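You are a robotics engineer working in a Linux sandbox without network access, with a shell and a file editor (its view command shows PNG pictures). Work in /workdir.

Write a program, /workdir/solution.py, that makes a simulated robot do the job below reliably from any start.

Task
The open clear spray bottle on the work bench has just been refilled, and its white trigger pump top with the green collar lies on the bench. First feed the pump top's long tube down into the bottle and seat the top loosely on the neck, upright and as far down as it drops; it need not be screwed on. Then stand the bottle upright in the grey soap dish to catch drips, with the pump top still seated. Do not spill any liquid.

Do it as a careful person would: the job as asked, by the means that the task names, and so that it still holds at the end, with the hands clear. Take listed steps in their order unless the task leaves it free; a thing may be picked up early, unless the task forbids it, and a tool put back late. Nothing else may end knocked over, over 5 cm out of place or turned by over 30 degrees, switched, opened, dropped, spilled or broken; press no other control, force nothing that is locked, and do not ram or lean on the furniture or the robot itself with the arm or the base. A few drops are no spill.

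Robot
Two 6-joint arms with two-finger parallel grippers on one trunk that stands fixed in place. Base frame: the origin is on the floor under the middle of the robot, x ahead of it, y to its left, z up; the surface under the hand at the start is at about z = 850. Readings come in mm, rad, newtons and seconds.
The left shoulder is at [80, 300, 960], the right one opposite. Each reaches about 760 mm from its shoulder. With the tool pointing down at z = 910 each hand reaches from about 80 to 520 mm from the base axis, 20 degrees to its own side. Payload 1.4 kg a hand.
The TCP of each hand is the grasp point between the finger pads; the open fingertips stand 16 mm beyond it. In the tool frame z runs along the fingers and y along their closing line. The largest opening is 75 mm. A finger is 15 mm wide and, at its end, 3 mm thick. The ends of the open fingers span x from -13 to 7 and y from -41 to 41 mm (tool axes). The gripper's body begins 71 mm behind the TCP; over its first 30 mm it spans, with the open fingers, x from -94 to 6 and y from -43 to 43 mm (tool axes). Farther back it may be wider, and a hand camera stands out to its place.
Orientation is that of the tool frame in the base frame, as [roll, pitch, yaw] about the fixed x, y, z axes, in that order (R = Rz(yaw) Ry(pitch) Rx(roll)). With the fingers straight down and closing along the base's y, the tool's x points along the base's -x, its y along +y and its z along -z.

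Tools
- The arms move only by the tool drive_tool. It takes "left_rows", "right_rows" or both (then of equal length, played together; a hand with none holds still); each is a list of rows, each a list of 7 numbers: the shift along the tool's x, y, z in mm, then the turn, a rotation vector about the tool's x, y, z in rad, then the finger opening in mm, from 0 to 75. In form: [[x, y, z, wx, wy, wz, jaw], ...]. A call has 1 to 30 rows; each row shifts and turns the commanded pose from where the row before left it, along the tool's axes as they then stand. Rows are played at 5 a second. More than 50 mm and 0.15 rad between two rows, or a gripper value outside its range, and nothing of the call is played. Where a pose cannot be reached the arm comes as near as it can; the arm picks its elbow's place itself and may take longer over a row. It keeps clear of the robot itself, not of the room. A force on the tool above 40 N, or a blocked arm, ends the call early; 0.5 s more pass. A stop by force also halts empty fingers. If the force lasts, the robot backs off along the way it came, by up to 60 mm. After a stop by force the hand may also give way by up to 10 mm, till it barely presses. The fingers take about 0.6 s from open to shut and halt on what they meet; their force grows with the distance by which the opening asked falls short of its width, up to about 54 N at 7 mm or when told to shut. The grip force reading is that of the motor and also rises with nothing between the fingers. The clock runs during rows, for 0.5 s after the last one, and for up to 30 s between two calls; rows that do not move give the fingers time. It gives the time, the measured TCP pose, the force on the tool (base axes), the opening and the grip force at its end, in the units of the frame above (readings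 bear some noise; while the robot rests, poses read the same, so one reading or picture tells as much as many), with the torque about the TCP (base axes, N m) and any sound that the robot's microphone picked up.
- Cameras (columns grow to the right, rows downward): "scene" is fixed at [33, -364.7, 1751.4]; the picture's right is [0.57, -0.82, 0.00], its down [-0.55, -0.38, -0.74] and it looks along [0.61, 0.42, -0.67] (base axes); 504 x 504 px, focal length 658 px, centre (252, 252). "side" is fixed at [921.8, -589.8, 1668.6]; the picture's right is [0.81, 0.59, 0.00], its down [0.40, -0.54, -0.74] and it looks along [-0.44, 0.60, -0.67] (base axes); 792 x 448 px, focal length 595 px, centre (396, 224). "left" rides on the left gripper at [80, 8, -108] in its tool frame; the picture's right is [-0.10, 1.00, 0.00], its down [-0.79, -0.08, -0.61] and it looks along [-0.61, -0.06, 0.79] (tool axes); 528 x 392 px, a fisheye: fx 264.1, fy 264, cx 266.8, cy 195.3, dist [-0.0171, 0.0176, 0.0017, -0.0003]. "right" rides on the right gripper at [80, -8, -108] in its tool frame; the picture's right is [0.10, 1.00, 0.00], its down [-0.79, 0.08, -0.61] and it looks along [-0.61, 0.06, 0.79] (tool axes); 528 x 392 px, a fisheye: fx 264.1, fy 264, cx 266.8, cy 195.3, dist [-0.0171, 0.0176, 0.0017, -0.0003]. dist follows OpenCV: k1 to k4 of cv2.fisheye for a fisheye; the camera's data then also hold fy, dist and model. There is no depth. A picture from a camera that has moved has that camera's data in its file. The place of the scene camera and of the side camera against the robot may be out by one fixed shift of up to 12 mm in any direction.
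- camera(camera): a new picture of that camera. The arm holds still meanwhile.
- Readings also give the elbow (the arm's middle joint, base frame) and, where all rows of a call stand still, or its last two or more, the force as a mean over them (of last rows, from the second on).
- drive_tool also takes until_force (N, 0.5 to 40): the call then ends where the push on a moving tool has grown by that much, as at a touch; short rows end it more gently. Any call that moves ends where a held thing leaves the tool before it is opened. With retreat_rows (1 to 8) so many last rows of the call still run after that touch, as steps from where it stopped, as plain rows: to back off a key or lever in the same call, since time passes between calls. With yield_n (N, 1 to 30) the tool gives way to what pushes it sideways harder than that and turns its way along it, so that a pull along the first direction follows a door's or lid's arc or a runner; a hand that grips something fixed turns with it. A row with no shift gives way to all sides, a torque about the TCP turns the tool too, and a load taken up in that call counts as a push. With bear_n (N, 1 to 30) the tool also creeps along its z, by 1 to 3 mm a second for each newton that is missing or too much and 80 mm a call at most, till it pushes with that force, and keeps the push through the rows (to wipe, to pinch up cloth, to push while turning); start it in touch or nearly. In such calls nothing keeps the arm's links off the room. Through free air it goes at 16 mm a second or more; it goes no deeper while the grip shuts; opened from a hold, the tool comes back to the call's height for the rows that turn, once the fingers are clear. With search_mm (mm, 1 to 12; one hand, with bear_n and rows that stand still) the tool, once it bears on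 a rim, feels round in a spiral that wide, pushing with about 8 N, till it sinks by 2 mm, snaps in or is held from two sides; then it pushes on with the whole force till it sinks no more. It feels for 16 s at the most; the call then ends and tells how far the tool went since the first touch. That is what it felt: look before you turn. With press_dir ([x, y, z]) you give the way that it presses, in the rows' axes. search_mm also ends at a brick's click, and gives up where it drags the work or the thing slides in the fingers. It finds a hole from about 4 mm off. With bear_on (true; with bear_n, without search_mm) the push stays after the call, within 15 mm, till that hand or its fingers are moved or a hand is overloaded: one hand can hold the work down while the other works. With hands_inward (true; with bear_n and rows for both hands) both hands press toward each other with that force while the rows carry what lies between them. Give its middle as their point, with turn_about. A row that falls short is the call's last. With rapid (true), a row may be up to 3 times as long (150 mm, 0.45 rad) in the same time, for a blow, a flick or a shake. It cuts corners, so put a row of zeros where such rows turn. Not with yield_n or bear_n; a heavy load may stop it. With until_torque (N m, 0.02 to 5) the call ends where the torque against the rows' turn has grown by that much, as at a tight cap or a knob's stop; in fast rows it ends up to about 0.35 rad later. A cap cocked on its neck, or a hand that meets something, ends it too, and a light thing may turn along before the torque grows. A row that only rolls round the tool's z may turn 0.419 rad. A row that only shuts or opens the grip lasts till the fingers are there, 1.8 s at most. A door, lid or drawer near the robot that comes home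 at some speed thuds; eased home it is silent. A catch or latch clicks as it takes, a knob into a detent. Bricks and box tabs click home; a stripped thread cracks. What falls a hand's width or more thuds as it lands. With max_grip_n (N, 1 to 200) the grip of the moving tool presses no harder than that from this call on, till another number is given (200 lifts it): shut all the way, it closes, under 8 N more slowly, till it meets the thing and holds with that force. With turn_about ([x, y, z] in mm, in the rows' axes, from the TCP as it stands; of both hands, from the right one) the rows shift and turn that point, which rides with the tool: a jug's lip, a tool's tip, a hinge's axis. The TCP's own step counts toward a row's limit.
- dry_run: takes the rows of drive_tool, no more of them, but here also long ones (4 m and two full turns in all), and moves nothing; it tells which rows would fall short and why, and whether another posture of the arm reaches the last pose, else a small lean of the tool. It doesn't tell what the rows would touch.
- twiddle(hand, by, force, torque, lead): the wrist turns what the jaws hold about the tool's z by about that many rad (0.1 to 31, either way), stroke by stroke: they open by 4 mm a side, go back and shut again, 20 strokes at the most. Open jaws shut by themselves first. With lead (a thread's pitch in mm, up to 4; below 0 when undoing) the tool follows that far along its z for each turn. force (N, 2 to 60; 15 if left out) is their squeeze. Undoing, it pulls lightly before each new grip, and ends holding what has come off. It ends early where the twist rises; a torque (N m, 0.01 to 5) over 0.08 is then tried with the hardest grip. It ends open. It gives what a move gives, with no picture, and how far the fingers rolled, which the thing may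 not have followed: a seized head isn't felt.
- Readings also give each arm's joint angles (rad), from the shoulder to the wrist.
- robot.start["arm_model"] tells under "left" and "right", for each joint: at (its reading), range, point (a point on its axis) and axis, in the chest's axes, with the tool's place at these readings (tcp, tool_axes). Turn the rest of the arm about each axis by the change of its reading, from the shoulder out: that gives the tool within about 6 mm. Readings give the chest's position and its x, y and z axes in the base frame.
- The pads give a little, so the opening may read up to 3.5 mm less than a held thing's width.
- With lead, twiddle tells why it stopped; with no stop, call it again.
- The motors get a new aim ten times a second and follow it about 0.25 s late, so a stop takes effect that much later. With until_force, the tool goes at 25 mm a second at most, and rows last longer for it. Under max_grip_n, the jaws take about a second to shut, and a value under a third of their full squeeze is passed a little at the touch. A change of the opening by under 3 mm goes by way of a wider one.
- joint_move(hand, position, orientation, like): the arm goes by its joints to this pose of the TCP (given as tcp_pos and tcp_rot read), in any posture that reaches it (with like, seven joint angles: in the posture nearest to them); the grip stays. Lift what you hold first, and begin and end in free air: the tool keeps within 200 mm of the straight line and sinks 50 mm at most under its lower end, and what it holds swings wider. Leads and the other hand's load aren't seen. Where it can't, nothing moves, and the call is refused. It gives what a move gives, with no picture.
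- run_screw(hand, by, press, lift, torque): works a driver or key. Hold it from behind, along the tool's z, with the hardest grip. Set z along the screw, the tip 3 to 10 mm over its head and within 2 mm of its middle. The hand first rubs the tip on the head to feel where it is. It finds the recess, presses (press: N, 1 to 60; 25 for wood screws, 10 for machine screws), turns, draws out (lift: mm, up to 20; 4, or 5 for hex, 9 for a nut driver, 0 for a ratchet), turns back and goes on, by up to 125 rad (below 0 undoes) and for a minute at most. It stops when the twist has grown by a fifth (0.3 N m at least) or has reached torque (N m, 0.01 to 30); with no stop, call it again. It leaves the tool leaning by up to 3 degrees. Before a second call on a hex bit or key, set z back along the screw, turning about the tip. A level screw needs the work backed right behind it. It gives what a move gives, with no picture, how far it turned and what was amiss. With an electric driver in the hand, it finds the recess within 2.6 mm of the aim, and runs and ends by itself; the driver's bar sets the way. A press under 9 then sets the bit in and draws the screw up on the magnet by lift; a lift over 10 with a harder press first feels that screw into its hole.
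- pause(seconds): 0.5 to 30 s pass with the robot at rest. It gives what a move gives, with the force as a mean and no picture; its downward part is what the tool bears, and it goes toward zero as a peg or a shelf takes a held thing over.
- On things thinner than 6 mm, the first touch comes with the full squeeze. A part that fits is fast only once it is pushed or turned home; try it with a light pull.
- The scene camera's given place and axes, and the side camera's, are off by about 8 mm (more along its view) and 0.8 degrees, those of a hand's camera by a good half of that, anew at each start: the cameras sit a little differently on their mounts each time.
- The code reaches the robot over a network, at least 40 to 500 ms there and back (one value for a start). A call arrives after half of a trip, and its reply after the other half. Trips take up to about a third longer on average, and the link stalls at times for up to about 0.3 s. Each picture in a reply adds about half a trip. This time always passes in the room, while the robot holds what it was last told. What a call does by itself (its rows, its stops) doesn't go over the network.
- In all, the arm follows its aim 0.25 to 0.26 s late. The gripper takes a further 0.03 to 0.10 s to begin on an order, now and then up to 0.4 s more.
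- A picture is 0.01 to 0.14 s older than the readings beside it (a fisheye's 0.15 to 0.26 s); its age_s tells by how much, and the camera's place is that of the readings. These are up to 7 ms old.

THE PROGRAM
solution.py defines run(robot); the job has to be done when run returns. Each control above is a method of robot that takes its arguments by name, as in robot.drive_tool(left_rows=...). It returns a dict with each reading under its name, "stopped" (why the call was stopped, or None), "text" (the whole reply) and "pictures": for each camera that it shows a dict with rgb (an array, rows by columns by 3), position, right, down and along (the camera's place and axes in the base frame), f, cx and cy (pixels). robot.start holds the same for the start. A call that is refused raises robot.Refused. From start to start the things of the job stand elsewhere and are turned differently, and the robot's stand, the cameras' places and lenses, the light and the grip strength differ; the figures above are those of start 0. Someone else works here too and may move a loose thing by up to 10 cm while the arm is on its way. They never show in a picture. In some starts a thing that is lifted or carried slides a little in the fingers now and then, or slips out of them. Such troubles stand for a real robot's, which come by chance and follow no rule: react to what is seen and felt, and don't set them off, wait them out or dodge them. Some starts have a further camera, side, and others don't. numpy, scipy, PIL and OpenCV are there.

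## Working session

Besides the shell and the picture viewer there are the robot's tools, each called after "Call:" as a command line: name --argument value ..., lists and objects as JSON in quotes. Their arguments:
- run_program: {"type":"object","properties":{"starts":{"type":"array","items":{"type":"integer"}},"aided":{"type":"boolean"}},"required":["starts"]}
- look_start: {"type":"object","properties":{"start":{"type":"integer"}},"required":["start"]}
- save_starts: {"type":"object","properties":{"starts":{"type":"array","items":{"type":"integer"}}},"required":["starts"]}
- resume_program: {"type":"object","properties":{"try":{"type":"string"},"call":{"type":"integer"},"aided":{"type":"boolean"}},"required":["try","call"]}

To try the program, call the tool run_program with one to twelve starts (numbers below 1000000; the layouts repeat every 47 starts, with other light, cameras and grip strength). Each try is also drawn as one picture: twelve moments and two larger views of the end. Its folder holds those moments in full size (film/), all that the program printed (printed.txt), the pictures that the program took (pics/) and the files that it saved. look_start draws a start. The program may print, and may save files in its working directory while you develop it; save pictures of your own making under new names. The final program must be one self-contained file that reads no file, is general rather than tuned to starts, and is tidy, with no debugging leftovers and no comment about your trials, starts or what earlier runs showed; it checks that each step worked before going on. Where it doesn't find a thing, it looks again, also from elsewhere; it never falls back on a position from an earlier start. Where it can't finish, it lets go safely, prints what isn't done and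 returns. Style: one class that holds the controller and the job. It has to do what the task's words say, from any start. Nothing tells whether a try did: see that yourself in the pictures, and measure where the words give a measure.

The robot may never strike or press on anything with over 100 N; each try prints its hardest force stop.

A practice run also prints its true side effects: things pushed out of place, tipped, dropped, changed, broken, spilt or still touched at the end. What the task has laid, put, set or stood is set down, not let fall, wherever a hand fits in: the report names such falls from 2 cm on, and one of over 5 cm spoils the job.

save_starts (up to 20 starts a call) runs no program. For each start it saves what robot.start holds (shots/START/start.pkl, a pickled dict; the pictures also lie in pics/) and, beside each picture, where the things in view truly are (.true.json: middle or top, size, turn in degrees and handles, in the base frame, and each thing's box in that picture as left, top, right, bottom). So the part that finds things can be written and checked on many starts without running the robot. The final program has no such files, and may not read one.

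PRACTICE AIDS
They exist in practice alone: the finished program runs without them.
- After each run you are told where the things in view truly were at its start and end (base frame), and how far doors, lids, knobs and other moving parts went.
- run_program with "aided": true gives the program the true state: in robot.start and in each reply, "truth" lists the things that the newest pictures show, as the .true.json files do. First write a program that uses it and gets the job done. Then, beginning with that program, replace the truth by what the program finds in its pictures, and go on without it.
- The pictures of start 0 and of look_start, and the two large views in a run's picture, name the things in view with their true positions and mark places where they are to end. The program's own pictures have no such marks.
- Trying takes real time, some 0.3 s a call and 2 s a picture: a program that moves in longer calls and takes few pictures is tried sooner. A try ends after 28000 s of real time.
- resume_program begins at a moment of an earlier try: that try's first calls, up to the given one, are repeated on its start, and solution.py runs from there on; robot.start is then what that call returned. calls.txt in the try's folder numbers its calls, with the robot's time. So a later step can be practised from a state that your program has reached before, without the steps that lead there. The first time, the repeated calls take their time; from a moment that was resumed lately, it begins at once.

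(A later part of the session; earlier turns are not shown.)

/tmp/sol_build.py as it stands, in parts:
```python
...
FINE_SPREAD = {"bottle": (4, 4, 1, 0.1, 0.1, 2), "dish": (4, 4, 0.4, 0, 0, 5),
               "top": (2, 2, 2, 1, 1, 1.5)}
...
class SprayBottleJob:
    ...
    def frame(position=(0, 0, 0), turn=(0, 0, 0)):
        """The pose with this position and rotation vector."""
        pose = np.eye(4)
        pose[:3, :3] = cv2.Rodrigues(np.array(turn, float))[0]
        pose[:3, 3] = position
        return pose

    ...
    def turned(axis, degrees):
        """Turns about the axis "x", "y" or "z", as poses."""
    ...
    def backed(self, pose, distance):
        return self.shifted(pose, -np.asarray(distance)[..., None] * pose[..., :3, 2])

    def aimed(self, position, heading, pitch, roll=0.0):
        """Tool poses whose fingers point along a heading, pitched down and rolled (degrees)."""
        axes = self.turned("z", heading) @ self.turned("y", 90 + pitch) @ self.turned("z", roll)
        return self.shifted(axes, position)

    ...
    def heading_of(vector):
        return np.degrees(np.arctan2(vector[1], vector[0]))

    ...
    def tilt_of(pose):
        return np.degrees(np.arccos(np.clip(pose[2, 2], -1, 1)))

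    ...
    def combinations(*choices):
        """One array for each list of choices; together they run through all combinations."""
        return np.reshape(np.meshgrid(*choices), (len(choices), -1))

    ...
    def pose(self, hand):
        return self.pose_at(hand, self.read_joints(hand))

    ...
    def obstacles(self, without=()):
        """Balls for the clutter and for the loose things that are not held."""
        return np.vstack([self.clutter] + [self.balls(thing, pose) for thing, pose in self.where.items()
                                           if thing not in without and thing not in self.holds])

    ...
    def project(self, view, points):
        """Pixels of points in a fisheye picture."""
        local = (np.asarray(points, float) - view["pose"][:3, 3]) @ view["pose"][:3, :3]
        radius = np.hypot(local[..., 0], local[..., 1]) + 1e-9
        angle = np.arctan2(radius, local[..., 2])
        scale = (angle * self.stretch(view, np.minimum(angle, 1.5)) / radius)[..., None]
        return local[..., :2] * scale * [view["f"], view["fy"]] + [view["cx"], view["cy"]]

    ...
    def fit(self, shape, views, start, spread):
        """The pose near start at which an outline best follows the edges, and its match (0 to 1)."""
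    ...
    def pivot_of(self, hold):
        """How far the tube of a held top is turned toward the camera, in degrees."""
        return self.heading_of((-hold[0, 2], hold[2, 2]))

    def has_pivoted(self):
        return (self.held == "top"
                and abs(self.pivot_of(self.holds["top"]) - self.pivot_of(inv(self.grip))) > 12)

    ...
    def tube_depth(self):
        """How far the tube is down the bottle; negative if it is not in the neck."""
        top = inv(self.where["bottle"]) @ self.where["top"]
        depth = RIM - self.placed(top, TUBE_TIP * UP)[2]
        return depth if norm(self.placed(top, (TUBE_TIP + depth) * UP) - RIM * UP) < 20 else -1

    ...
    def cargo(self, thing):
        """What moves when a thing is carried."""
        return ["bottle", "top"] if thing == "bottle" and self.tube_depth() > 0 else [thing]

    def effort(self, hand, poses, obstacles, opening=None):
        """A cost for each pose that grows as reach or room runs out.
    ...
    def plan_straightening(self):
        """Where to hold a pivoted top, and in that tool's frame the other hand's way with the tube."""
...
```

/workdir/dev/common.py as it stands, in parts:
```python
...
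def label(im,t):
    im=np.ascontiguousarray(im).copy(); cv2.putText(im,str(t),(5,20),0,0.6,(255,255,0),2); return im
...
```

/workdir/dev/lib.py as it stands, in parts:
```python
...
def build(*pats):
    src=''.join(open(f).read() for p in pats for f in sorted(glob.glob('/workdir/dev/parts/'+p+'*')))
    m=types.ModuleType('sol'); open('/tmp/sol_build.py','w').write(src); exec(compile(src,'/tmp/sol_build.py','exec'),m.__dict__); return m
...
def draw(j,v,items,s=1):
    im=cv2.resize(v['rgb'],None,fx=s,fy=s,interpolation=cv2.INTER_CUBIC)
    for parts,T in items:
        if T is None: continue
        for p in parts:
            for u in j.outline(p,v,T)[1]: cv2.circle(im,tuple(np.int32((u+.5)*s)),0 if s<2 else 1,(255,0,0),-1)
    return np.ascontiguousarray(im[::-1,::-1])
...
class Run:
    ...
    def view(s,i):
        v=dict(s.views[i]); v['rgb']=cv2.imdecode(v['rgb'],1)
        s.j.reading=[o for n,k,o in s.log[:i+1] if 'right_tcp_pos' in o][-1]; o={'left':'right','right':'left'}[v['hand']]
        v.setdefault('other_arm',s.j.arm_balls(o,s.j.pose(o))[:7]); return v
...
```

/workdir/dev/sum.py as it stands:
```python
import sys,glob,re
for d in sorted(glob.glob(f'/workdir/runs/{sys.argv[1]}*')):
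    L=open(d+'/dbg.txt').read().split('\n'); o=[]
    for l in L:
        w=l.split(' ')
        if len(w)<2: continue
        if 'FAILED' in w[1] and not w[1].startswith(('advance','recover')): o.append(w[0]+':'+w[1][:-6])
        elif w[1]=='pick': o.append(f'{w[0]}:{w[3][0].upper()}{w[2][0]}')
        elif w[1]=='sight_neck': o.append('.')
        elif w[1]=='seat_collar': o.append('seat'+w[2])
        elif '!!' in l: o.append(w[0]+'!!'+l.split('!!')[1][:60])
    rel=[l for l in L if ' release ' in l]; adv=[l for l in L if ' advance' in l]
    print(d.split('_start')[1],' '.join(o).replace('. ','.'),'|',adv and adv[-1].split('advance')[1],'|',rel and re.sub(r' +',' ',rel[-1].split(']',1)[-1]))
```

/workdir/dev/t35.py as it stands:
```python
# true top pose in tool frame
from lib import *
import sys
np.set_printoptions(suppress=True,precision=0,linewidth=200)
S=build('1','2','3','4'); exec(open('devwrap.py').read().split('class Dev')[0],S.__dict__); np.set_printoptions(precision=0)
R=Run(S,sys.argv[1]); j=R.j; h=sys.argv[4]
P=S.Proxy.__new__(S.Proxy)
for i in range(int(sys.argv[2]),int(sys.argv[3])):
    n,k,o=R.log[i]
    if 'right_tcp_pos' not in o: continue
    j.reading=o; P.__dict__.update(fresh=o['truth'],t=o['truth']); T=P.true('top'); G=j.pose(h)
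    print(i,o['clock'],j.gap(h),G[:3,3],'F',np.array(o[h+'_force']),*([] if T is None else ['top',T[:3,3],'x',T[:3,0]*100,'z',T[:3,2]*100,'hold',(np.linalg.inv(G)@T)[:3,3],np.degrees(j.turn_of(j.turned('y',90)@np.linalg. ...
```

```bash
cd /workdir/dev; python3 sum.py 034 | cut -c1-420; grep -v "locate dish\|map_clutter\|confirm \| lift \|settle\|plan_feeding None" ../runs/034_start1186/dbg.txt | sed 's/  */ /g; s/ q .*//' | cut -c1-150 | head -90
```

```text
1015 57:Lb 106:Rt ..seat206.9 ..seat221.1 200:Lb 211:check_hold! 211:carry_bottle! 244:Lb |  True t=376.6 |  tilt 0 top-b [ 0.3 -0. 234.1] tilt 0 in dish [ 0.9 -3. 9. ] -6
1077 58:Rt ..seat221.5 157:Lb |  True t=284.6 |  tilt 0 in dish [-0.9 3.5 9. ] -1
1108 60:Rb 130:Rt 170:Lb 223:Rt ...seat225.7 303:Rb |  True t=447.7 |  tilt 0 top-b [ -0.6 0.1 234. ] tilt 0 in dish [-1.6 -2.7 9. ] 1
1137 63:Rt ..seat221.1 154:Rb |  True t=286.6 |  tilt 0 top-b [ 0.3 -0.2 234.1] tilt 0 in dish [ 2.4 -3.2 9. ] 179
1186 57:Rb 69:check_hold! 69:carry_bottle! 100:Rt 144:Rb 222:pick! 254:Lb 308:Lb 354:Lb 395:Lb 441:Lb 486:Rb 540:Lb 559:check_hold! 559:carry_bottle! 587:Lb 595:check_hold! 595:carry_bottle! 623:Lb 675:Lb 729:Lb 774:Lb 788:check_hold! 788:carry_bottle! | !FAILED FAILED t=1034.5 |  tilt 0
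1245 61:Rt .seat221.9 134:Lb 190:Lb 203:check_hold! 203:carry_bottle! 238:Lb |  True t=334.6 |  tilt 0 top-b [ -0.1 -0.3 234.1] tilt 0 in dish [-3.1 -0.5 9. ] 1
1302 58:Rt 85:confirm! ..seat221.0 175:Rb 183:check_hold! 183:carry_bottle! 217:Rb 268:Lb |  True t=469.5 |  tilt 0 top-b [ 0.3 0.4 234.1] tilt 0 in dish [ 4.9 -5.3 9. ] -1
1351 59:Rb 112:Rt ..seat219.9 186:Lb |  True t=323.9 |  tilt 0 in dish [4.9 6.1 9. ] -7
1403 57:Rt ..seat219.5 140:Rb |  True t=258.8 |  tilt 0 top-b [ 0.2 -0. 234. ] tilt 0 in dish [ 0.7 -1.2 9. ] 179
1416 54:Lb 101:Rt ..seat220.6 198:Rb |  True t=451.8 |  tilt 0 in dish [-2.4 2.7 9. ] -3
1476 58:Rb 122:Rt ..seat219.7 201:Lb |  True t=365.4 |  tilt 0 in dish [-1.6 4.8 9. ] -0
952 59:Rb 129:Rt ...seat221.0 214:Lb 276:Lb 280!! stopped in row 4 (left hand): the arm was blocked; the comm 281:settle! 281:lift! 281:carry_bottle! 329:Lb 386:Lb 450:Lb 467!! stopped in row 4 (left hand): the arm was blocked; the comm 468:settle! |  True t=607.0 |  tilt 0 top-b [ 0.3 0.8 234. ] tilt 0 in dish [4.1 7.5 9. ] 175
31 calibrate (np.int64(1861), {'left': array([ 0.2, 0.4, 0.1, 1.4, -1.5, 4.1]), 'right': array([-0.2, -0. , 0.1, -2.4, 0.8, 0.3])})
42 locate bottle True [ 746.6 -144.9 847.2] err -2.4 0.1 -2.8 / 3
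42 locate_top True [ 494.3 -233.4 896.3] err -1.1 -0.3 -1.8 / 0 0 -4 depth -1.0
57 pick bottle right gap 40.0 [172. -1.1 -6.9] [-0.1 -0. 0.2] err -1.0 1.8 -0.7 / -1
65 check_hold [169.8 0.5 -7.5] [0.3 0.6 0.7] err -1.3 2.1 3.0 / -1
69 check_hold!FAILED [200.7 0.2 -22.3] [0.2 5.4 3.9] err -4.1 1.7 5.5 / 1
69 carry_bottle!FAILED err -4.1 1.7 5.5 / 1 TRUE bottle [ 708. -117. 850.] tilt 0
69 advance!FAILED FAILED t=81.5
73 release TRUE bottle [ 707. -116. 850.] tilt 0
73 recover False
84 locate bottle True [ 707.7 -115.7 849.9] err 0.7 0.3 -0.1 / -0
84 locate_top True [ 493.7 -233.3 896.5] err -1.6 -0.2 -1.6 / 0 0 -4 depth -1.0
84 plan_feeding right [ 8. 15.9 13. ]
100 pick top right gap 31.7 [ 0.9 -0.4 -10.1] [ -0.9 8.2 -12.1] ?
105 check_hold [ -4.1 -0. -10.8] [ -3.4 59. -10.2] err 0.3 -3.4 -1.4 / -0 -2 -2
114 lower -0.2 TRUE bottle [ 707. -116. 850.] tilt 0 top-b [-116.6 -74.4 46.2] tilt 80
117 release TRUE bottle [ 707. -116. 850.] tilt 0 top-b [-111.5 -71. 18.2] tilt 96
117 advance False t=168.9
128 locate bottle True [ 708.7 -116.1 846.2] err 1.7 -0.1 -3.8 / -1
128 locate_top True [ 593. -187.2 864.3] ? depth -1.0
144 pick bottle right gap 41.7 [172.4 -0.6 -5.3] [-0.3 0.1 35.8] err 3.4 -0.3 -1.4 / 4
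150 check_hold [172. 0.1 -7.7] [ 0.7 1.4 33.1] err 1.3 3.3 0.6 / 2
159 check_hold [170.2 0.3 -8.5] [ 0.6 1.7 32.3] err 2.8 0.7 3.1 / 1
165 check_hold [173.7 -0.1 -13.2] [ 1.2 3.5 33.8] err 2.0 1.8 3.0 / 2
171 check_hold [172.8 -0.6 -16.2] [ 1.2 3.3 34.3] err 2.2 0.5 3.0 / 3
175 check_hold [171.5 -0.4 -17. ] [ 1.2 4. 33.6] err 1.9 1.7 3.6 / 1
181 check_hold [171.5 -0. -17.5] [ 1.3 3.9 33.5] err 0.5 2.8 4.4 / 2
182 carry_bottle err -0.4 -0.8 3.5 / 2 TRUE bottle [468. -31. 857.] tilt 1
185 lower 3.5 TRUE bottle [472. -29. 849.] tilt 2
188 release TRUE bottle [476. -28. 850.] tilt 0
188 advance False t=254.9
199 locate bottle True [476.3 -26.8 848.9] err 0.3 1.2 -1.1 / 2
203 locate_top True [ 592. -187.3 865.8] err -3.5 -0.3 -2.4 / -0 -0 1 depth -1.0
203 plan_feeding right [112. 33.3 13. ]
222 pick!FAILED top right gap 43.4 ?
222 advance!FAILED FAILED t=299.1
223 recover False
234 locate bottle True [475.9 -27. 848.3] err -0.1 1.0 -1.7 / 2
238 locate_top True [ 598.4 -183.7 865.4] err -3.1 -0.0 -2.8 / 0 0 0 depth -1.0
254 pick bottle left gap 41.1 [171.1 0.7 -5.8] [ 0.1 -0.1 35.9] err -0.6 -0.2 -0.5 / 2
260 check_hold [167.9 -0.7 -7.7] [-0.2 0.5 36.2] err -1.6 -3.4 4.1 / 3
272 check_hold [167.6 -2. -7.8] [-0.3 0.5 35.3] err 0.4 0.9 4.2 / 1
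273 carry_bottle err 0.8 0.9 4.0 / 1 TRUE bottle [470. -1. 860.] tilt 0 top-b [ 131.5 -182.6 8.2] tilt 96
275 lower 3.6 TRUE bottle [470. -1. 849.] tilt 2 top-b [ 131.5 -182.6 19.2] tilt 96
278 release TRUE bottle [473. -1. 850.] tilt 0 top-b [ 128.5 -182.6 18.2] tilt 96
278 advance False t=375.8
289 locate bottle True [474.4 -0.3 849.8] err 1.4 0.7 -0.2 / 1
289 locate_top True [ 598.7 -183.4 865. ] ? depth -1.0
308 pick bottle left gap 40.0 [171.4 0.5 -6.7] [0.2 0. 0. ] err 0.6 1.9 1.0 / 2
313 check_hold [171. 1. -7.6] [ 0.3 0.7 -1. ] err 0.7 1.4 2.7 / 1
320 check_hold [175.1 3.9 -6.4] [ 1.1 -0.9 -0.1] err 3.2 -0.1 1.7 / 7
321 carry_bottle err 0.7 3.2 0.2 / 7 TRUE bottle [468. -36. 861.] tilt 1 top-b [ 133.5 -147.6 7.2] tilt 96
323 lower -0.1 TRUE bottle [471. -32. 849.] tilt 1 top-b [ 130.5 -151.6 19.2] tilt 96
326 release TRUE bottle [473. -34. 850.] tilt 0 top-b [ 128.5 -149.6 18.2] tilt 96
326 advance False t=434.4
337 locate bottle True [474.5 -35.3 848.4] err 1.5 -1.3 -1.6 / 1
341 locate_top True [ 598.5 -183.2 866.3] err -3.0 0.5 -1.9 / -0 -0 1 depth -1.0
354 pick bottle left gap 39.4 [174. -0.3 -7.1] [ 0.2 0.4 -17.9] err 2.7 -1.3 0.4 / -3
359 check_hold [173.4 -2.3 -14.4] [ -1.1 1.4 -17.4] err -4.3 -3.2 2.6 / -3
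365 check_hold [172.5 -2.4 -14.8] [ -1.1 1.3 -17.9] err -0.7 0.1 4.1 / -3
366 carry_bottle err 0.0 0.7 4.0 / -4 TRUE bottle [470. -1. 862.] tilt 2 top-b [ 131.5 -182.6 6.2] tilt 96
367 lower 2.7 TRUE bottle [473. -2. 849.] tilt 2 top-b [ 128.5 -181.6 19.2] tilt 96
370 release TRUE bottle [477. -3. 850.] tilt 0 top-b [ 124.5 -180.6 18.2] tilt 96
370 advance False t=491.9
381 locate bottle True [477.5 -3.5 849.2] err 0.5 -0.5 -0.8 / 0
381 locate_top True [ 598.9 -183.8 864.9] ? depth -1.0
395 pick bottle left gap 39.6 [169.5 0.2 -7.3] [ 0.1 -0. -5.8] err -0.4 1.7 -0.3 / 5
400 check_hold [169.5 1.9 -7.9] [ 0.6 0.9 -6.9] err -0.5 2.6 1.4 / 4
408 check_hold [168. -0.3 -7.6] [-0.1 1.1 -7.9] err 1.4 0.0 3.3 / 2
409 carry_bottle err 2.3 -1.8 3.4 / 2 TRUE bottle [470. -29. 864.] tilt 2 top-b [ 131.5 -154.6 4.2] tilt 96
410 lower 2.8 TRUE bottle [470. -29. 849.] tilt 2 top-b [ 131.5 -154.6 19.2] tilt 96
413 release TRUE bottle [473. -32. 850.] tilt 0 top-b [ 128.5 -151.6 18.2] tilt 96
413 advance False t=546.4
424 locate bottle True [472.4 -32.1 849.2] err -0.6 -0.1 -0.8 / -1
428 locate_top True [ 587.1 -181.7 871.6] err -14.4 1.9 3.4 / -6 0 145 depth -1.0
441 pick bottle left gap 40.0 [171.6 -1.2 -7.9] [-0.5 0.3 0.3] err 0.4 1.8 0.5 / -1
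446 check_hold [171.3 -1.1 -9.4] [-0. 1.1 2.4] err -0.1 1.7 3.0 / 1
456 check_hold [168. 1.7 -7.8] [ 0.6 -0.1 1.8] err 2.4 -0.4 6.2 / 0
457 carry_bottle err 0.4 -1.0 6.0 / 1 TRUE bottle [470. 0. 862.] tilt 1 top-b [ 131.5 -183.6 6.2] tilt 96
459 lower 5.0 TRUE bottle [472. -2. 849.] tilt 2 top-b [ 129.5 -181.6 19.2] tilt 96
462 release TRUE bottle [474. -4. 850.] tilt 0 top-b [ 127.5 -179.6 18.2] tilt 96
462 advance False t=609.7
473 locate bottle True [475.9 -5. 849.5] err 1.9 -1.0 -0.5 / 0
473 locate_top True [ 599.6 -183.8 864.1] ? depth -1.0
486 pick bottle right gap 41.1 [166.9 0.5 23.3] [ 0.8 -10.1 -6.3] err -0.1 0.4 0.4 / -4
493 check_hold [167.1 0.8 22. ] [ 1. -9.3 -5.5] err -0.1 0.1 0.1 / -4
507 check_hold [169.9 1.4 21.5] [ 0.6 -9.4 -5.6] err 2.4 -1.0 2.8 / -1
508 carry_bottle err 1.6 -0.5 2.4 / -1 TRUE bottle [469. -28. 864.] tilt 1
509 lower 1.9 TRUE bottle [471. -28. 849.] tilt 2
512 release TRUE bottle [473. -26. 850.] tilt 0
```

```bash
cd /workdir/dev; cat >> lib.py <<'E'
def at(S,run,i,pick=None,thing=None,hand=None):
    """the job's state at call i of a run"""
    R=Run(S,run); j=R.j
    def where(n):
        W={}; G={}
        for f in R.fits:
            if max(f[2])<=n and f[-1]>.38:
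                k='top' if f[1]=='cap' else f[1]; key=(max(f[2]),f[-1]+(f[0]=='confirm')*len(G.setdefault((k,max(f[2])),[]))); G[(k,max(f[2]))].append(1)
                if k not in W or key>W[k][0]: W[k]=(key,f[5])
        return {k:v[1] for k,v in W.items()}
    rd=lambda n:[o for _,_,o in R.log[:n+1] if 'right_tcp_pos' in o][-1]
    if pick:
        W=where(pick); j.reading=rd(pick); j.grip=np.linalg.inv(W[thing])@j.pose(hand); j.taken_from=W[thing]; j.held,j.holder=thing,hand
    j.where=where(i); j.reading=rd(i)
    if pick: j.holds={p:np.linalg.inv(j.pose(hand))@j.where[p] for p in j.cargo(thing)}
    return R,j
E
cat > /tmp/p6.py <<'E'
from lib import *
from numpy.linalg import inv
np.set_printoptions(suppress=True,precision=2,linewidth=200)
S=build('1','2','3','4'); R,j=at(S,'034_start1186',105,100,'top','right')
print(j.pivot_of(j.holds['top']),j.pivot_of(inv(j.grip)),j.has_pivoted(),j.tube_depth(),j.plan_straightening() is None, len(j.clutter), j.bench_edge)
hand,hold,side='right',j.holds['top'],-1
for ang in (104,95):
  fork = j.backed(j.aimed((190, -190 * hold[1, 2], 0), ang * side, 0, -90 * side), -10)
  for p0 in (47,53,59,70,80):
    forks = j.frame(hold[:3, 3]) @ j.turned("y", np.linspace(p0,5,14)) @ fork
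    *place, heading, pitch = j.combinations(range(330, 571, 40), range(-150, 151, 75), range(1100, 1351, 50), range(0, 61, 15), (-30,-15, 0, 15))
    tools = j.aimed(np.transpose(place), -heading * side, pitch)
    ends = np.vstack([forks[[0, -1]], j.backed(forks[[0, -1]], 70)]); ob=j.obstacles()+[0,0,0,20]
    a=j.effort(hand,tools,ob); b=j.effort('left',tools[:,None]@ends,ob,75)
    ok=np.isfinite(a)&np.isfinite(b).all(1)
    print(ang,p0,np.isfinite(a).sum(),np.isfinite(b).sum(0),[int((ok&(pitch==p)).sum()) for p in (-30,-15,0,15)])
E
PYTHONPATH=.:$PYTHONPATH python3 /tmp/p6.py; python3 t35.py 034_start1186 100 118 right | cut -c1-170;  python3 t35.py 034_start1186 210 224 right | cut -c1-170; sed -n '/^20[0-9]/,/^223/p' ../runs/034_start1186/dbg.txt | cut -c1-150
```

```text
58.958821528592274 8.191573388754325 True -1 True 132 400.0
104 47 3370 [1092 2020  680 1314] [259, 228, 0, 0]
104 53 3370 [ 541 2020  331 1314] [260, 0, 0, 0]
104 59 3370 [ 557 2020  342 1314] [251, 0, 0, 0]
104 70 3370 [   0 2020    0 1314] [0, 0, 0, 0]
104 80 3370 [   0 2020    0 1314] [0, 0, 0, 0]
95 47 3370 [1415 2860 1042 2225] [431, 417, 0, 0]
95 53 3370 [ 708 2860  514 2225] [422, 0, 0, 0]
95 59 3370 [ 697 2860  523 2225] [417, 0, 0, 0]
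95 70 3370 [   0 2860    0 2225] [0, 0, 0, 0]
95 80 3370 [   0 2860    0 2225] [0, 0, 0, 0]
100 122.4 31.7 [ 497. -240.  888.] F [-2. -1.  1.]
101 123.4 31.7 [ 496. -239.  888.] F [-1. -1. -0.]
102 125.8 32.1 [ 496. -239.  945.] F [ 0. -0. -1.]
103 126.8 32.1 [ 497. -239.  953.] F [ 1. -1. -1.]
106 132.0 32.1 [ 497. -239.  953.] F [ 3.  1. -1.] top [ 495. -236.  967.] x [ -6.  66. -75.] z [  5. -75. -66.] hold [ -1.  -0. -14.] [-2. 61. -9.]
107 132.9 32.1 [ 498. -239.  952.] F [-6. -2. -4.] top [ 496. -235.  966.] x [ -6.  66. -75.] z [  5. -75. -66.] hold [ -1.  -0. -14.] [-2. 61. -9.]
108 136.4 32.1 [ 594. -200.  893.] F [ 2.  2. 10.] top [ 587. -189.  899.] x [ 28. -10. -96.] z [ 13. -98.  14.] hold [ -2.  -1. -14.] [-1. 55. -8.]
109 141.2 32.1 [ 596. -201.  890.] F [-7. -5.  7.] top [ 589. -190.  897.] x [ 32. -14. -94.] z [  9. -98.  18.] hold [ -2.  -1. -14.] [-1. 52. -7.]
110 145.7 32.1 [ 596. -201.  890.] F [-7. -4.  5.] top [ 590. -190.  896.] x [ 33. -14. -93.] z [  8. -98.  18.] hold [ -1.  -1. -14.] [-1. 51. -7.]
111 150.1 32.1 [ 598. -200.  890.] F [3. 2. 7.] top [ 591. -190.  896.] x [ 33. -14. -93.] z [  8. -98.  18.] hold [ -2.  -2. -13.] [-1. 51. -7.]
112 154.5 32.1 [ 598. -200.  890.] F [3. 2. 7.] top [ 591. -190.  896.] x [ 35. -14. -93.] z [  8. -98.  18.] hold [ -2.  -1. -13.] [-0. 51. -7.]
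113 161.1 32.1 [ 596. -199.  889.] F [-3. -1.  7.] top [ 591. -190.  896.] x [ 36. -14. -92.] z [  7. -98.  18.] hold [ -2.   1. -13.] [-0. 50. -6.]
114 162.7 32.1 [ 596. -200.  889.] F [-0. -2.  6.] top [ 590. -190.  896.] x [ 36. -14. -92.] z [  8. -98.  18.] hold [ -2.   0. -13.] [-0. 51. -6.]
115 164.9 32.1 [ 597. -201.  892.] F [-2. -2. -0.] top [ 589. -191.  897.] x [ 35. -14. -93.] z [  9. -98.  18.] hold [ -0.  -3. -13.] [-1. 51. -7.]
116 166.1 56.2 [ 596. -201.  892.] F [1. 0. 1.] top [ 585. -192.  886.] x [ 74.  -9. -67.] z [ -0. -99.  13.] hold [  6. -11.  -9.] [17. 49. 16.]
117 168.9 56.2 [ 586. -150.  893.] F [ 5. -1. 10.] top [ 595. -187.  868.] x [ 96. -26.  -9.] z [-27. -96. -11.] hold [  3. -13.  44.] [55. 32. 37.]
210 288.0 43.4 [ 588. -200.  901.] F [ 1. -1. -1.] top [ 595. -187.  868.] x [ 96. -26.  -9.] z [-27. -96. -11.] hold [ 2.  1. 36.] [-11. -13.  80.]
213 289.9 43.6 [ 597. -187.  882.] F [-1. -1.  4.] top [ 600. -184.  868.] x [ 96. -26.  11.] z [-26. -96.  -8.] hold [-2.  1. 15.] [-15. -13.  90.]
214 291.1 43.6 [ 598. -186.  881.] F [-5. -1.  6.] top [ 601. -183.  867.] x [ 96. -27.  12.] z [-26. -96.  -7.] hold [-2.  1. 15.] [-15. -14.  91.]
215 292.3 43.6 [ 598. -186.  881.] F [-9. -1.  8.] top [ 602. -182.  868.] x [ 95. -28.  13.] z [-27. -96.  -7.] hold [-2.  2. 14.] [-16. -15.  91.]
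216 293.9 43.6 [ 599. -185.  882.] F [-3. -0.  3.] top [ 602. -182.  867.] x [ 95. -29.  12.] z [-28. -96.  -8.] hold [-3.  1. 15.] [-15. -16.  91.]
219 295.5 43.6 [ 602. -183.  881.] F [-7. -1.  4.]
220 296.7 43.6 [ 602. -184.  880.] F [-6.  0.  6.]
221 297.7 43.6 [ 602. -183.  880.] F [ 4. -1. 11.]
222 299.1 43.4 [ 602. -183.  882.] F [-4. -0.  1.]
223 300.9 43.4 [ 581. -212.  931.] F [8. 1. 1.]
203 locate_top True [ 592.  -187.3  865.8] err -3.5 -0.3 -2.4 / -0 -0 1 depth -1.0 q 0.59 0.59 0.03 0.03 0.03 0.03 0.03 0.03 0.03 0.03 0.01 0.01 0.01 
203 map_clutter (np.float64(400.0), 121)
203 plan_feeding right [112.   33.3  13. ]
207 confirm top err -2.1 -0.2 -1.9 / -1 0 2 moved 2.5 q 0.68 0.69
212 confirm top err -1.5 0.4 -1.6 / -1 -0 1 moved 1.2 q 0.73 0.74
216 settle [ 5.9  2.4 13. ] 2.5
218 confirm top ? moved 8.9 q 0.67 0.73
222 settle [ 3.2  0.9 12.8] 1.8
222 pick!FAILED top right gap 43.4  ?
222 advance!FAILED FAILED t=299.1
223 recover False
```

```bash
cd /workdir/dev; awk '$1>=195' ../runs/034_start952/dbg.txt | grep -v "locate dish\|map_clutter\|confirm \|locate_top\|plan_feeding None" | sed 's/  */ /g; s/ q .*//' | cut -c1-140
```

```text
196 locate bottle True [474.2 1.4 849.4] err -0.8 0.4 -0.6 / -1
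214 pick bottle left gap 42.4 [170.4 0.3 -5.2] [ -0.1 -0.2 126.1] err -0.7 -0.8 0.6 / -1
217 lift 15.0 err 0.7 -0.7 1.9 / -1
219 check_hold [170.3 0.6 -2.1] [ -1.1 -0.5 124. ] err 3.5 -2.2 2.0 / -3
226 lift 42.0 err 4.0 1.2 1.0 / -2
228 check_hold [169.4 -0.5 -2.4] [ -0.6 0.4 126.2] err 3.1 0.3 2.0 / -0
232 lift 42.0 err 6.8 2.1 2.6 / -1
234 check_hold [169.6 -0.8 -3.2] [ -0. 0.8 126.6] err 6.0 2.2 2.3 / -0
235 carry_bottle err 5.6 2.5 3.0 / 0 TRUE bottle [743. 164. 891.] tilt 1 top-b [ -2.7 -0.3 234.2] tilt 1 in dish [ 1.4 -4.2 41. ] 179
241 lower 3.1 TRUE bottle [748. 168. 859.] tilt 2 top-b [ -3.8 0. 234.4] tilt 2 in dish [-1.8 1.3 9. ] 178
244 release TRUE bottle [753. 168. 859.] tilt 0 top-b [ 0.2 0. 234.1] tilt 0 in dish [-1.1 6.2 9. ] 178
244 advance False t=281.1
255 locate bottle True [750.2 166.3 856.6] err -2.8 -1.7 -2.4 / -1
270 settle [ 0.6 -0.5 -1.8] 0.3
276 pick bottle left gap 43.6 [169.4 -1.7 -37.1] [ 9.2 7.4 101.6] err 3.4 -1.9 -2.3 / 1
280 !! stopped in row 4 (left hand): the arm was blocked; the commanded pose is now the measured one ['stopped in row 4 (left hand): the arm
281 settle!FAILED [ 0.2 -0.5 -24. ] 4.4
281 lift!FAILED 42.0 err -5.1 0.4 0.7 / 1
281 carry_bottle!FAILED err -5.1 0.4 0.7 / 1 TRUE bottle [750. 168. 870.] tilt 4 top-b [ 9. 0.8 234.8] tilt 4 in dish [-1.6 3.2 20. ] 180
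281 advance!FAILED FAILED t=328.8
285 lift 42.0 err -4.7 -1.4 0.3 / 1
287 check_hold [166.5 -2.7 -38. ] [ 9.2 9. 101.5] err -6.0 -2.3 3.2 / 0
289 lift 42.0 err 8.0 0.0 2.1 / 1
291 check_hold [165.5 -3.7 -38. ] [ 9. 9.1 101. ] err 7.7 -1.0 2.9 / 0
292 carry_bottle err 5.1 -3.6 2.7 / 1 TRUE bottle [754. 166. 899.] tilt 2 top-b [ -3.7 0.6 234.7] tilt 2 in dish [ 1. 6.9 49. ] 180
295 lower 4.0 TRUE bottle [752. 166. 859.] tilt 1 top-b [ -1.5 0.2 234.3] tilt 1 in dish [0.7 5. 9. ] 180
298 release TRUE bottle [756. 166. 859.] tilt 0 top-b [ 0. 0.1 234. ] tilt 0 in dish [1.3 8.9 9. ] 180
298 recover False
309 locate bottle True [752.1 164.9 856.7] err -3.9 -1.1 -2.3 / -1
329 pick bottle left gap 43.2 [174. 0.8 -7.4] [ 0.4 0.1 107.9] err 2.2 -1.6 -2.3 / 3
333 lift 42.0 err 4.3 0.0 0.7 / 3
335 check_hold [173.4 -0.7 -8.6] [ 1. 1.5 107.9] err 2.9 -1.4 1.4 / 3
340 lift 15.0 err 4.1 -0.8 0.3 / 2
342 check_hold [173.9 -2. -10.4] [ 1.1 2.2 108.4] err 1.9 -1.0 -0.3 / 3
348 lift 15.0 err 2.8 0.2 0.6 / 2
350 check_hold [173.3 -0.7 -9.3] [ 0.7 1.1 107. ] err 4.3 -0.5 1.3 / 1
351 carry_bottle err 3.1 0.0 1.3 / 1 TRUE bottle [497. -1. 859.] tilt 0 top-b [ 0. -0.9 234. ] tilt 0
353 lower -0.1 TRUE bottle [498. -2. 849.] tilt 1 top-b [ -2.6 0.1 234.7] tilt 1
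356 release TRUE bottle [501. -3. 850.] tilt 0 top-b [ -0.2 -0.1 233. ] tilt 0
356 advance False t=423.3
367 locate bottle True [501.6 -2.1 848.7] err 0.6 0.9 -1.3 / -0
386 pick bottle left gap 43.2 [171.7 1.3 -6.5] [ 0.1 -0.1 107.9] err 2.6 3.8 -1.6 / 2
389 lift 15.0 err 3.5 4.7 0.3 / 2
391 check_hold [169.9 -0.1 -5. ] [ -0.6 0.4 108.1] err 2.4 2.9 2.1 / 2
401 lift 42.0 err 2.8 3.4 2.4 / 3
403 check_hold [170.2 -1.7 -4.9] [ 0.2 1.5 108.7] err 2.0 2.0 2.1 / 3
407 lift 42.0 err 3.6 0.7 2.0 / 3
409 check_hold [170.5 -1.4 -4.8] [ 0.2 0.8 109.3] err 3.8 0.9 1.8 / 3
410 carry_bottle err 3.3 2.0 2.2 / 4 TRUE bottle [744. 163. 892.] tilt 2 top-b [ -2.4 -1. 234.4] tilt 2 in dish [ 2.6 -3.4 42. ] 174
417 lower 2.0 TRUE bottle [747. 165. 859.] tilt 2 top-b [ -3.6 -0.8 234.4] tilt 2 in dish [ 1. -0.1 9. ] 174
420 release TRUE bottle [751. 165. 859.] tilt 0 top-b [ 1.1 0.7 234. ] tilt 0 in dish [1.5 3.8 9. ] 174
420 advance False t=500.4
431 locate bottle True [749.2 164.2 856.7] err -1.8 -0.8 -2.3 / 2
450 pick bottle left gap 43.2 [168.4 -0.4 -36.3] [ 9.3 6.7 108.2] err 0.9 -0.9 -2.1 / 3
456 settle [ 1.2 -0.1 -5.3] 0.3
456 lift 42.0 err 0.3 -0.1 0.9 / 2
458 check_hold [166.9 -1.1 -36.5] [ 10.2 8.2 107.3] err -0.2 -0.7 2.3 / 1
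461 lift 42.0 err 5.6 1.4 3.5 / 1
463 check_hold [167.1 -1.5 -36.4] [ 10.2 8.2 107.3] err 5.7 1.0 3.4 / 1
464 carry_bottle err 6.4 1.8 1.9 / 2 TRUE bottle [763. 168. 899.] tilt 2 top-b [ -4. -0.7 234.7] tilt 2 in dish [ 0.2 16.1 49. ] 169
467 !! stopped in row 4 (left hand): the arm was blocked; the commanded pose is now the measured one ['stopped in row 4 (left hand): the arm
468 settle!FAILED [ -0.3 -1.2 -24.6] 3.9
468 advance!FAILED FAILED t=559.5
472 lift 42.0 err -3.8 0.5 4.3 / 2
474 check_hold [167.2 -0.9 -35.2] [ 9.8 8.1 107. ] err -2.5 0.7 3.4 / 1
478 lift 42.0 err 2.9 -1.9 2.4 / 2
480 check_hold [167.4 -1.2 -35.6] [ 10.1 8.2 107.3] err 2.6 -2.0 2.1 / 2
481 carry_bottle err 3.6 -0.3 2.3 / 2 TRUE bottle [749. 164. 885.] tilt 1 top-b [ -1.1 -0.2 233.7] tilt 1 in dish [ 2.3 1.7 35. ] 175
486 lower 3.2 TRUE bottle [750. 164. 859.] tilt 2 top-b [ -4.1 0. 234.6] tilt 2 in dish [2.4 2.7 9. ] 175
489 release TRUE bottle [755. 163. 859.] tilt 0 top-b [ 0.3 0.8 234. ] tilt 0 in dish [4.1 7.5 9. ] 175
489 recover False
500 locate bottle True [751.9 161.3 856.1] err -3.1 -1.7 -2.9 / 2
504 advance True t=607.0
```

```bash
cd /workdir/dev; grep "locate dish\|locate_top" ../runs/034_start952/dbg.txt | cut -c1-130; cat > /tmp/p7.py <<'E'
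from lib import *
from numpy.linalg import inv
np.set_printoptions(suppress=True,precision=1,linewidth=200)
S=build('1','2','3','4')
for d in sorted(glob.glob('/workdir/runs/0[23][1-5]_*')):
    if not os.path.exists(d+'/dev.pkl'): continue
    R=Run(S,d.split('/')[-1]); j=R.j; F=[f for f in R.fits if f[0]=='locate']; out=[]
    for n in sorted({max(f[2]) for f in F}):
        W={k:max([f for f in F if max(f[2])==n and f[1]==k],key=lambda f:f[-1],default=None) for k in('bottle','dish')}
        if None in W.values(): continue
        b=inv(W['dish'][5])@W['bottle'][5]
        if np.linalg.norm(b[:2,3])<40: out.append('%s t%.1f(from %.1f) q%.2f'%(b[:3,3].round().astype(int).tolist(),j.tilt_of(b),j.tilt_of(W['bottle'][3]),W['dish'][-1]))
    print(d.split('start')[-1],*out,end=' | ')
E
PYTHONPATH=.:$PYTHONPATH python3 /tmp/p7.py
```

```text
42 locate dish True [745.5 165.6 849.1] err -1.5 -0.4 -0.9 / -1 q 0.41 0.71 0.82 0.81
42 locate_top True [ 546.8 -123.9  897. ] err -1.5 0.2 -1.1 / 0 0 -3 depth -1.0 q 0.81 0.80
110 locate dish True [743.9 166.6 848.6] err -3.1 0.6 -1.4 / -1 q 0.74
110 locate_top True [ 546.6 -123.7  897.2] err -1.7 0.4 -0.9 / -1 1 -2 depth -1.0 q 0.66 0.66
196 locate dish True [746.1 165.6 848.1] err -0.9 -0.4 -1.9 / -1 q 0.76
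200 locate_top True [ 476.6    1.7 1082.2] err 1.6 -0.1 -0.8 / 0 1 -1 depth 222.2 q 0.26 0.23 0.19 0.15 0.69 0.60 0.61 0.62 0.63 0
255 locate dish True [768.8 169.7 848.9] err 21.8 3.7 -1.1 / -9 q 0.60 0.53 0.48 0.49 0.48 0.48 0.47 0.60 0.58 0.54 0.48 0.49 0.50
259 locate_top True [ 753.5  166.5 1092.7] err 0.3 -1.5 -0.3 / -0 0 0 depth 218.9 q 0.64 0.62 0.61 0.63 0.61 0.61 0.69 0.68 0.66 0
309 locate dish True [771.2 155.1 850.6] err 24.2 -10.9 0.6 / -83 q 0.50 0.51 0.49 0.46 0.46 0.46 0.61 0.51 0.57 0.51 0.52 0.50 0.
313 locate_top True [ 756.5  165.3 1092.9] err 0.5 -0.8 -0.1 / -1 -0 0 depth 218.8 q 0.60 0.61 0.61 0.61 0.58 0.60 0.66 0.67 0.58 
367 locate dish True [746.5 166.2 849. ] err -0.5 0.2 -1.0 / -2 q 0.43 0.39 0.66 0.77 0.76
371 locate_top True [ 501.1   -1.9 1083.2] err 0.3 1.2 0.1 / -1 1 -2 depth 220.5 q 0.74 0.62 0.65 0.65 0.63 0.72 0.77 0.77 0.69 0.
431 locate dish True [766.9 170.1 849.7] err 19.9 4.1 -0.3 / -9 q 0.57 0.53 0.51 0.49 0.46 0.49 0.45 0.55 0.47 0.51 0.49 0.48 0.50
435 locate_top True [ 751.8  164.6 1092.2] err -0.3 -1.0 -0.8 / -0 1 1 depth 219.5 q 0.62 0.61 0.63 0.64 0.61 0.62 0.70 0.70 0.59 
500 locate dish True [763.9 164.8 850.8] err 16.9 -1.2 0.8 / -14 q 0.52 0.49 0.46 0.47 0.44 0.43 0.47 0.55 0.46 0.51 0.47 0.49 0.4
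504 locate_top True [ 755.4  162.7 1092.7] err 0.1 -1.1 -0.3 / 1 0 -2 depth 218.3 q 0.65 0.59 0.60 0.62 0.59 0.60 0.72 0.69 0.64 0
12 [-3, 3, 10] t0.4(from 0.7) q0.68 | 16 [0, -3, 9] t1.0(from 1.5) q0.72 | 20 [-3, -7, 8] t0.4(from 0.2) q0.68 | 21 [3, -3, 7] t0.7(from 0.2) q0.70 | 23 [-5, 1, 7] t0.6(from 1.3) q0.73 | 24 [2, 2, 9] t0.7(from 1.8) q0.67 | 3 [-3, 0, 6] t0.8(from 0.8) q0.71 | 6 [-1, 5, 7] t0.1(from 0.3) q0.68 | 88 [3, 2, 8] t0.7(from 1.8) q0.73 | 9 [-1, 2, 8] t0.3(from 0.5) q0.72 | 3 [-3, 0, 10] t0.9(from 0.7) q0.75 | 6 [4, 2, 7] t0.4(from 0.9) q0.70 | 25 [-7, -3, 5] t1.0(from 1.3) q0.69 | 26 [-1, 0, 11] t0.4(from 1.2) q0.69 | 28 [1, -2, 9] t0.3(from 0.8) q0.74 | 29 [-4, 1, 6] t0.9(from 1.1) q0.68 | 31 [4, -2, 8] t0.0(from 0.1) q0.68 | 32 [1, -2, 8] t0.6(from 0.7) q0.72 | 33 [1, -6, 6] t0.6(from 0.4) q0.64 | 34 [0, -4, 9] t0.6(from 1.1) q0.73 | 35 [-1, 0, 4] t0.5(from 1.0) q0.64 | 36 [-2, 0, 8] t0.5(from 1.0) q0.68 | 37 [1, 5, 7] t1.0(from 0.6) q0.75 | 38 [-3, 1, 9] t0.4(from 1.0) q0.72 | 12 | 26 [0, -5, 9] t0.2(from 1.6) q0.72 | 28 | 31 [-9, 5, 8] t0.6(from 1.7) q0.74 | 32 [8, -1, 6] t0.9(from 1.2) q0.70 | 36 [2, -4, 8] t0.7(from 1.2) q0.71 | 39 [-4, 3, 8] t0.4(from 0.9) q0.73 | 40 [2, 4, 9] t0.1(from 2.6) q0.65 | 42 [-1, -1, 9] t0.5(from 0.8) q0.73 | 43 [-5, 4, 7] t0.4(from 0.3) q0.71 | 46 [3, 2, 12] t0.9(from 1.4) q0.75 | 69 [-1, 3, 7] t0.9(from 2.0) q0.67 | 32 | 32 | 28 [6, -5, 10] t0.5(from 1.4) q0.75 | 1015 [0, -2, 11] t0.6(from 0.8) q0.75 | 1077 [2, -2, 7] t0.5(from 1.0) q0.76 | 1108 [-2, 2, 9] t0.7(from 1.2) q0.70 | 1137 [1, -5, 12] t0.9(from 1.5) q0.70 | 1186 | 1245 [2, -2, 7] t0.2(from 0.9) q0.67 | 1302 [4, -11, 8] t0.5(from 1.6) q0.66 | 1351 [6, 3, 8] t0.9(from 2.3) q0.66 | 1403 [-1, 4, 11] t0.9(from 1.0) q0.71 | 1416 [3, -2, 8] t0.2(from 0.8) q0.73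 | 1476 [-1, 0, 9] t0.9(from 1.3) q0.70 | 952 [-4, 19, 8] t0.5(from 0.9) q0.60 [-16, 14, 6] t0.5(from 1.0) q0.61 [-6, 18, 7] t0.5(from 0.8) q0.57 [-5, 12, 5] t0.7(from 1.3) q0.55 | 
```

```bash
cd /workdir/dev; cat > /tmp/p8.py <<'E'
from lib import *
from numpy.linalg import inv
np.set_printoptions(suppress=True,precision=1,linewidth=200)
S=build('1','2','3','4')
R=Run(S,'034_start952'); j=R.j
f=[f for f in R.fits if f[1]=='dish' and max(f[2])==255][0]
ims=[]
for i in f[2]:
    v=R.view(i); G=v['true']['dish']; c=j.project(v,G[:3,3]+[0,0,20]); z=4
    row=[]
    for T in (None,f[5]):
        im=draw(j,v,[(['dish'],T)],z); u=(np.array([527,391])-c)*z
        row.append(label(cv2.getRectSubPix(im,(300,240),tuple(map(float,u))),i))
    ims.append(np.vstack(row))
cv2.imwrite('/tmp/a.png',np.hstack(ims)[...,::-1])
for d in sorted(glob.glob('/workdir/runs/034_*')):
    R=Run(S,d.split('/')[-1]); j=R.j; F=[f for f in R.fits if f[0]=='locate']; out=[]
    for n in sorted({max(f[2]) for f in F})[:7]:
        W={k:[f for f in F if max(f[2])==n and f[1]==k] for k in('bottle','dish')}
        if not W['dish']: continue
        B=max(W['bottle'],key=lambda f:f[-1])[5]; j.where['bottle']=B; V=[R.view(i) for i in W['dish'][0][2]]; G=V[-1]['true']['dish']
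        ind=np.linalg.norm((G-B)[:2,3])<20
        st=j.frame((*B[:2,3],850),(0,0,np.radians(j.heading_of(B[:3,0]))))
        T,q=j.fit('dish',V,st,S.FINE_SPREAD['dish'])
        out.append(('IN%.2f(%.0f)'%(q,np.linalg.norm((T-G)[:2,3]))) if ind else '%.2f'%q)
    print(d.split('start')[-1],*out,end=' | ')
E
PYTHONPATH=.:$PYTHONPATH python3 /tmp/p8.py
```

```text
1015 0.31 0.17 0.16 0.21 IN0.71(1) | 1077 0.28 0.29 IN0.76(1) | 1108 0.35 0.31 0.27 0.31 0.24 IN0.69(2) | 1137 0.30 0.27 IN0.69(1) | 1186 0.32 0.35 0.28 0.31 0.33 0.26 0.33 | 1245 0.15 0.13 0.29 0.31 IN0.68(6) | 1302 0.23 0.27 0.24 0.25 IN0.66(3) | 1351 0.21 0.30 0.30 IN0.67(4) | 1403 0.33 0.25 IN0.71(2) | 1416 0.36 0.20 0.28 IN0.67(3) | 1476 0.36 0.16 0.21 IN0.69(3) | 952 0.12 0.23 0.23 IN0.54(15) IN0.59(8) 0.31 IN0.55(12) | 
```

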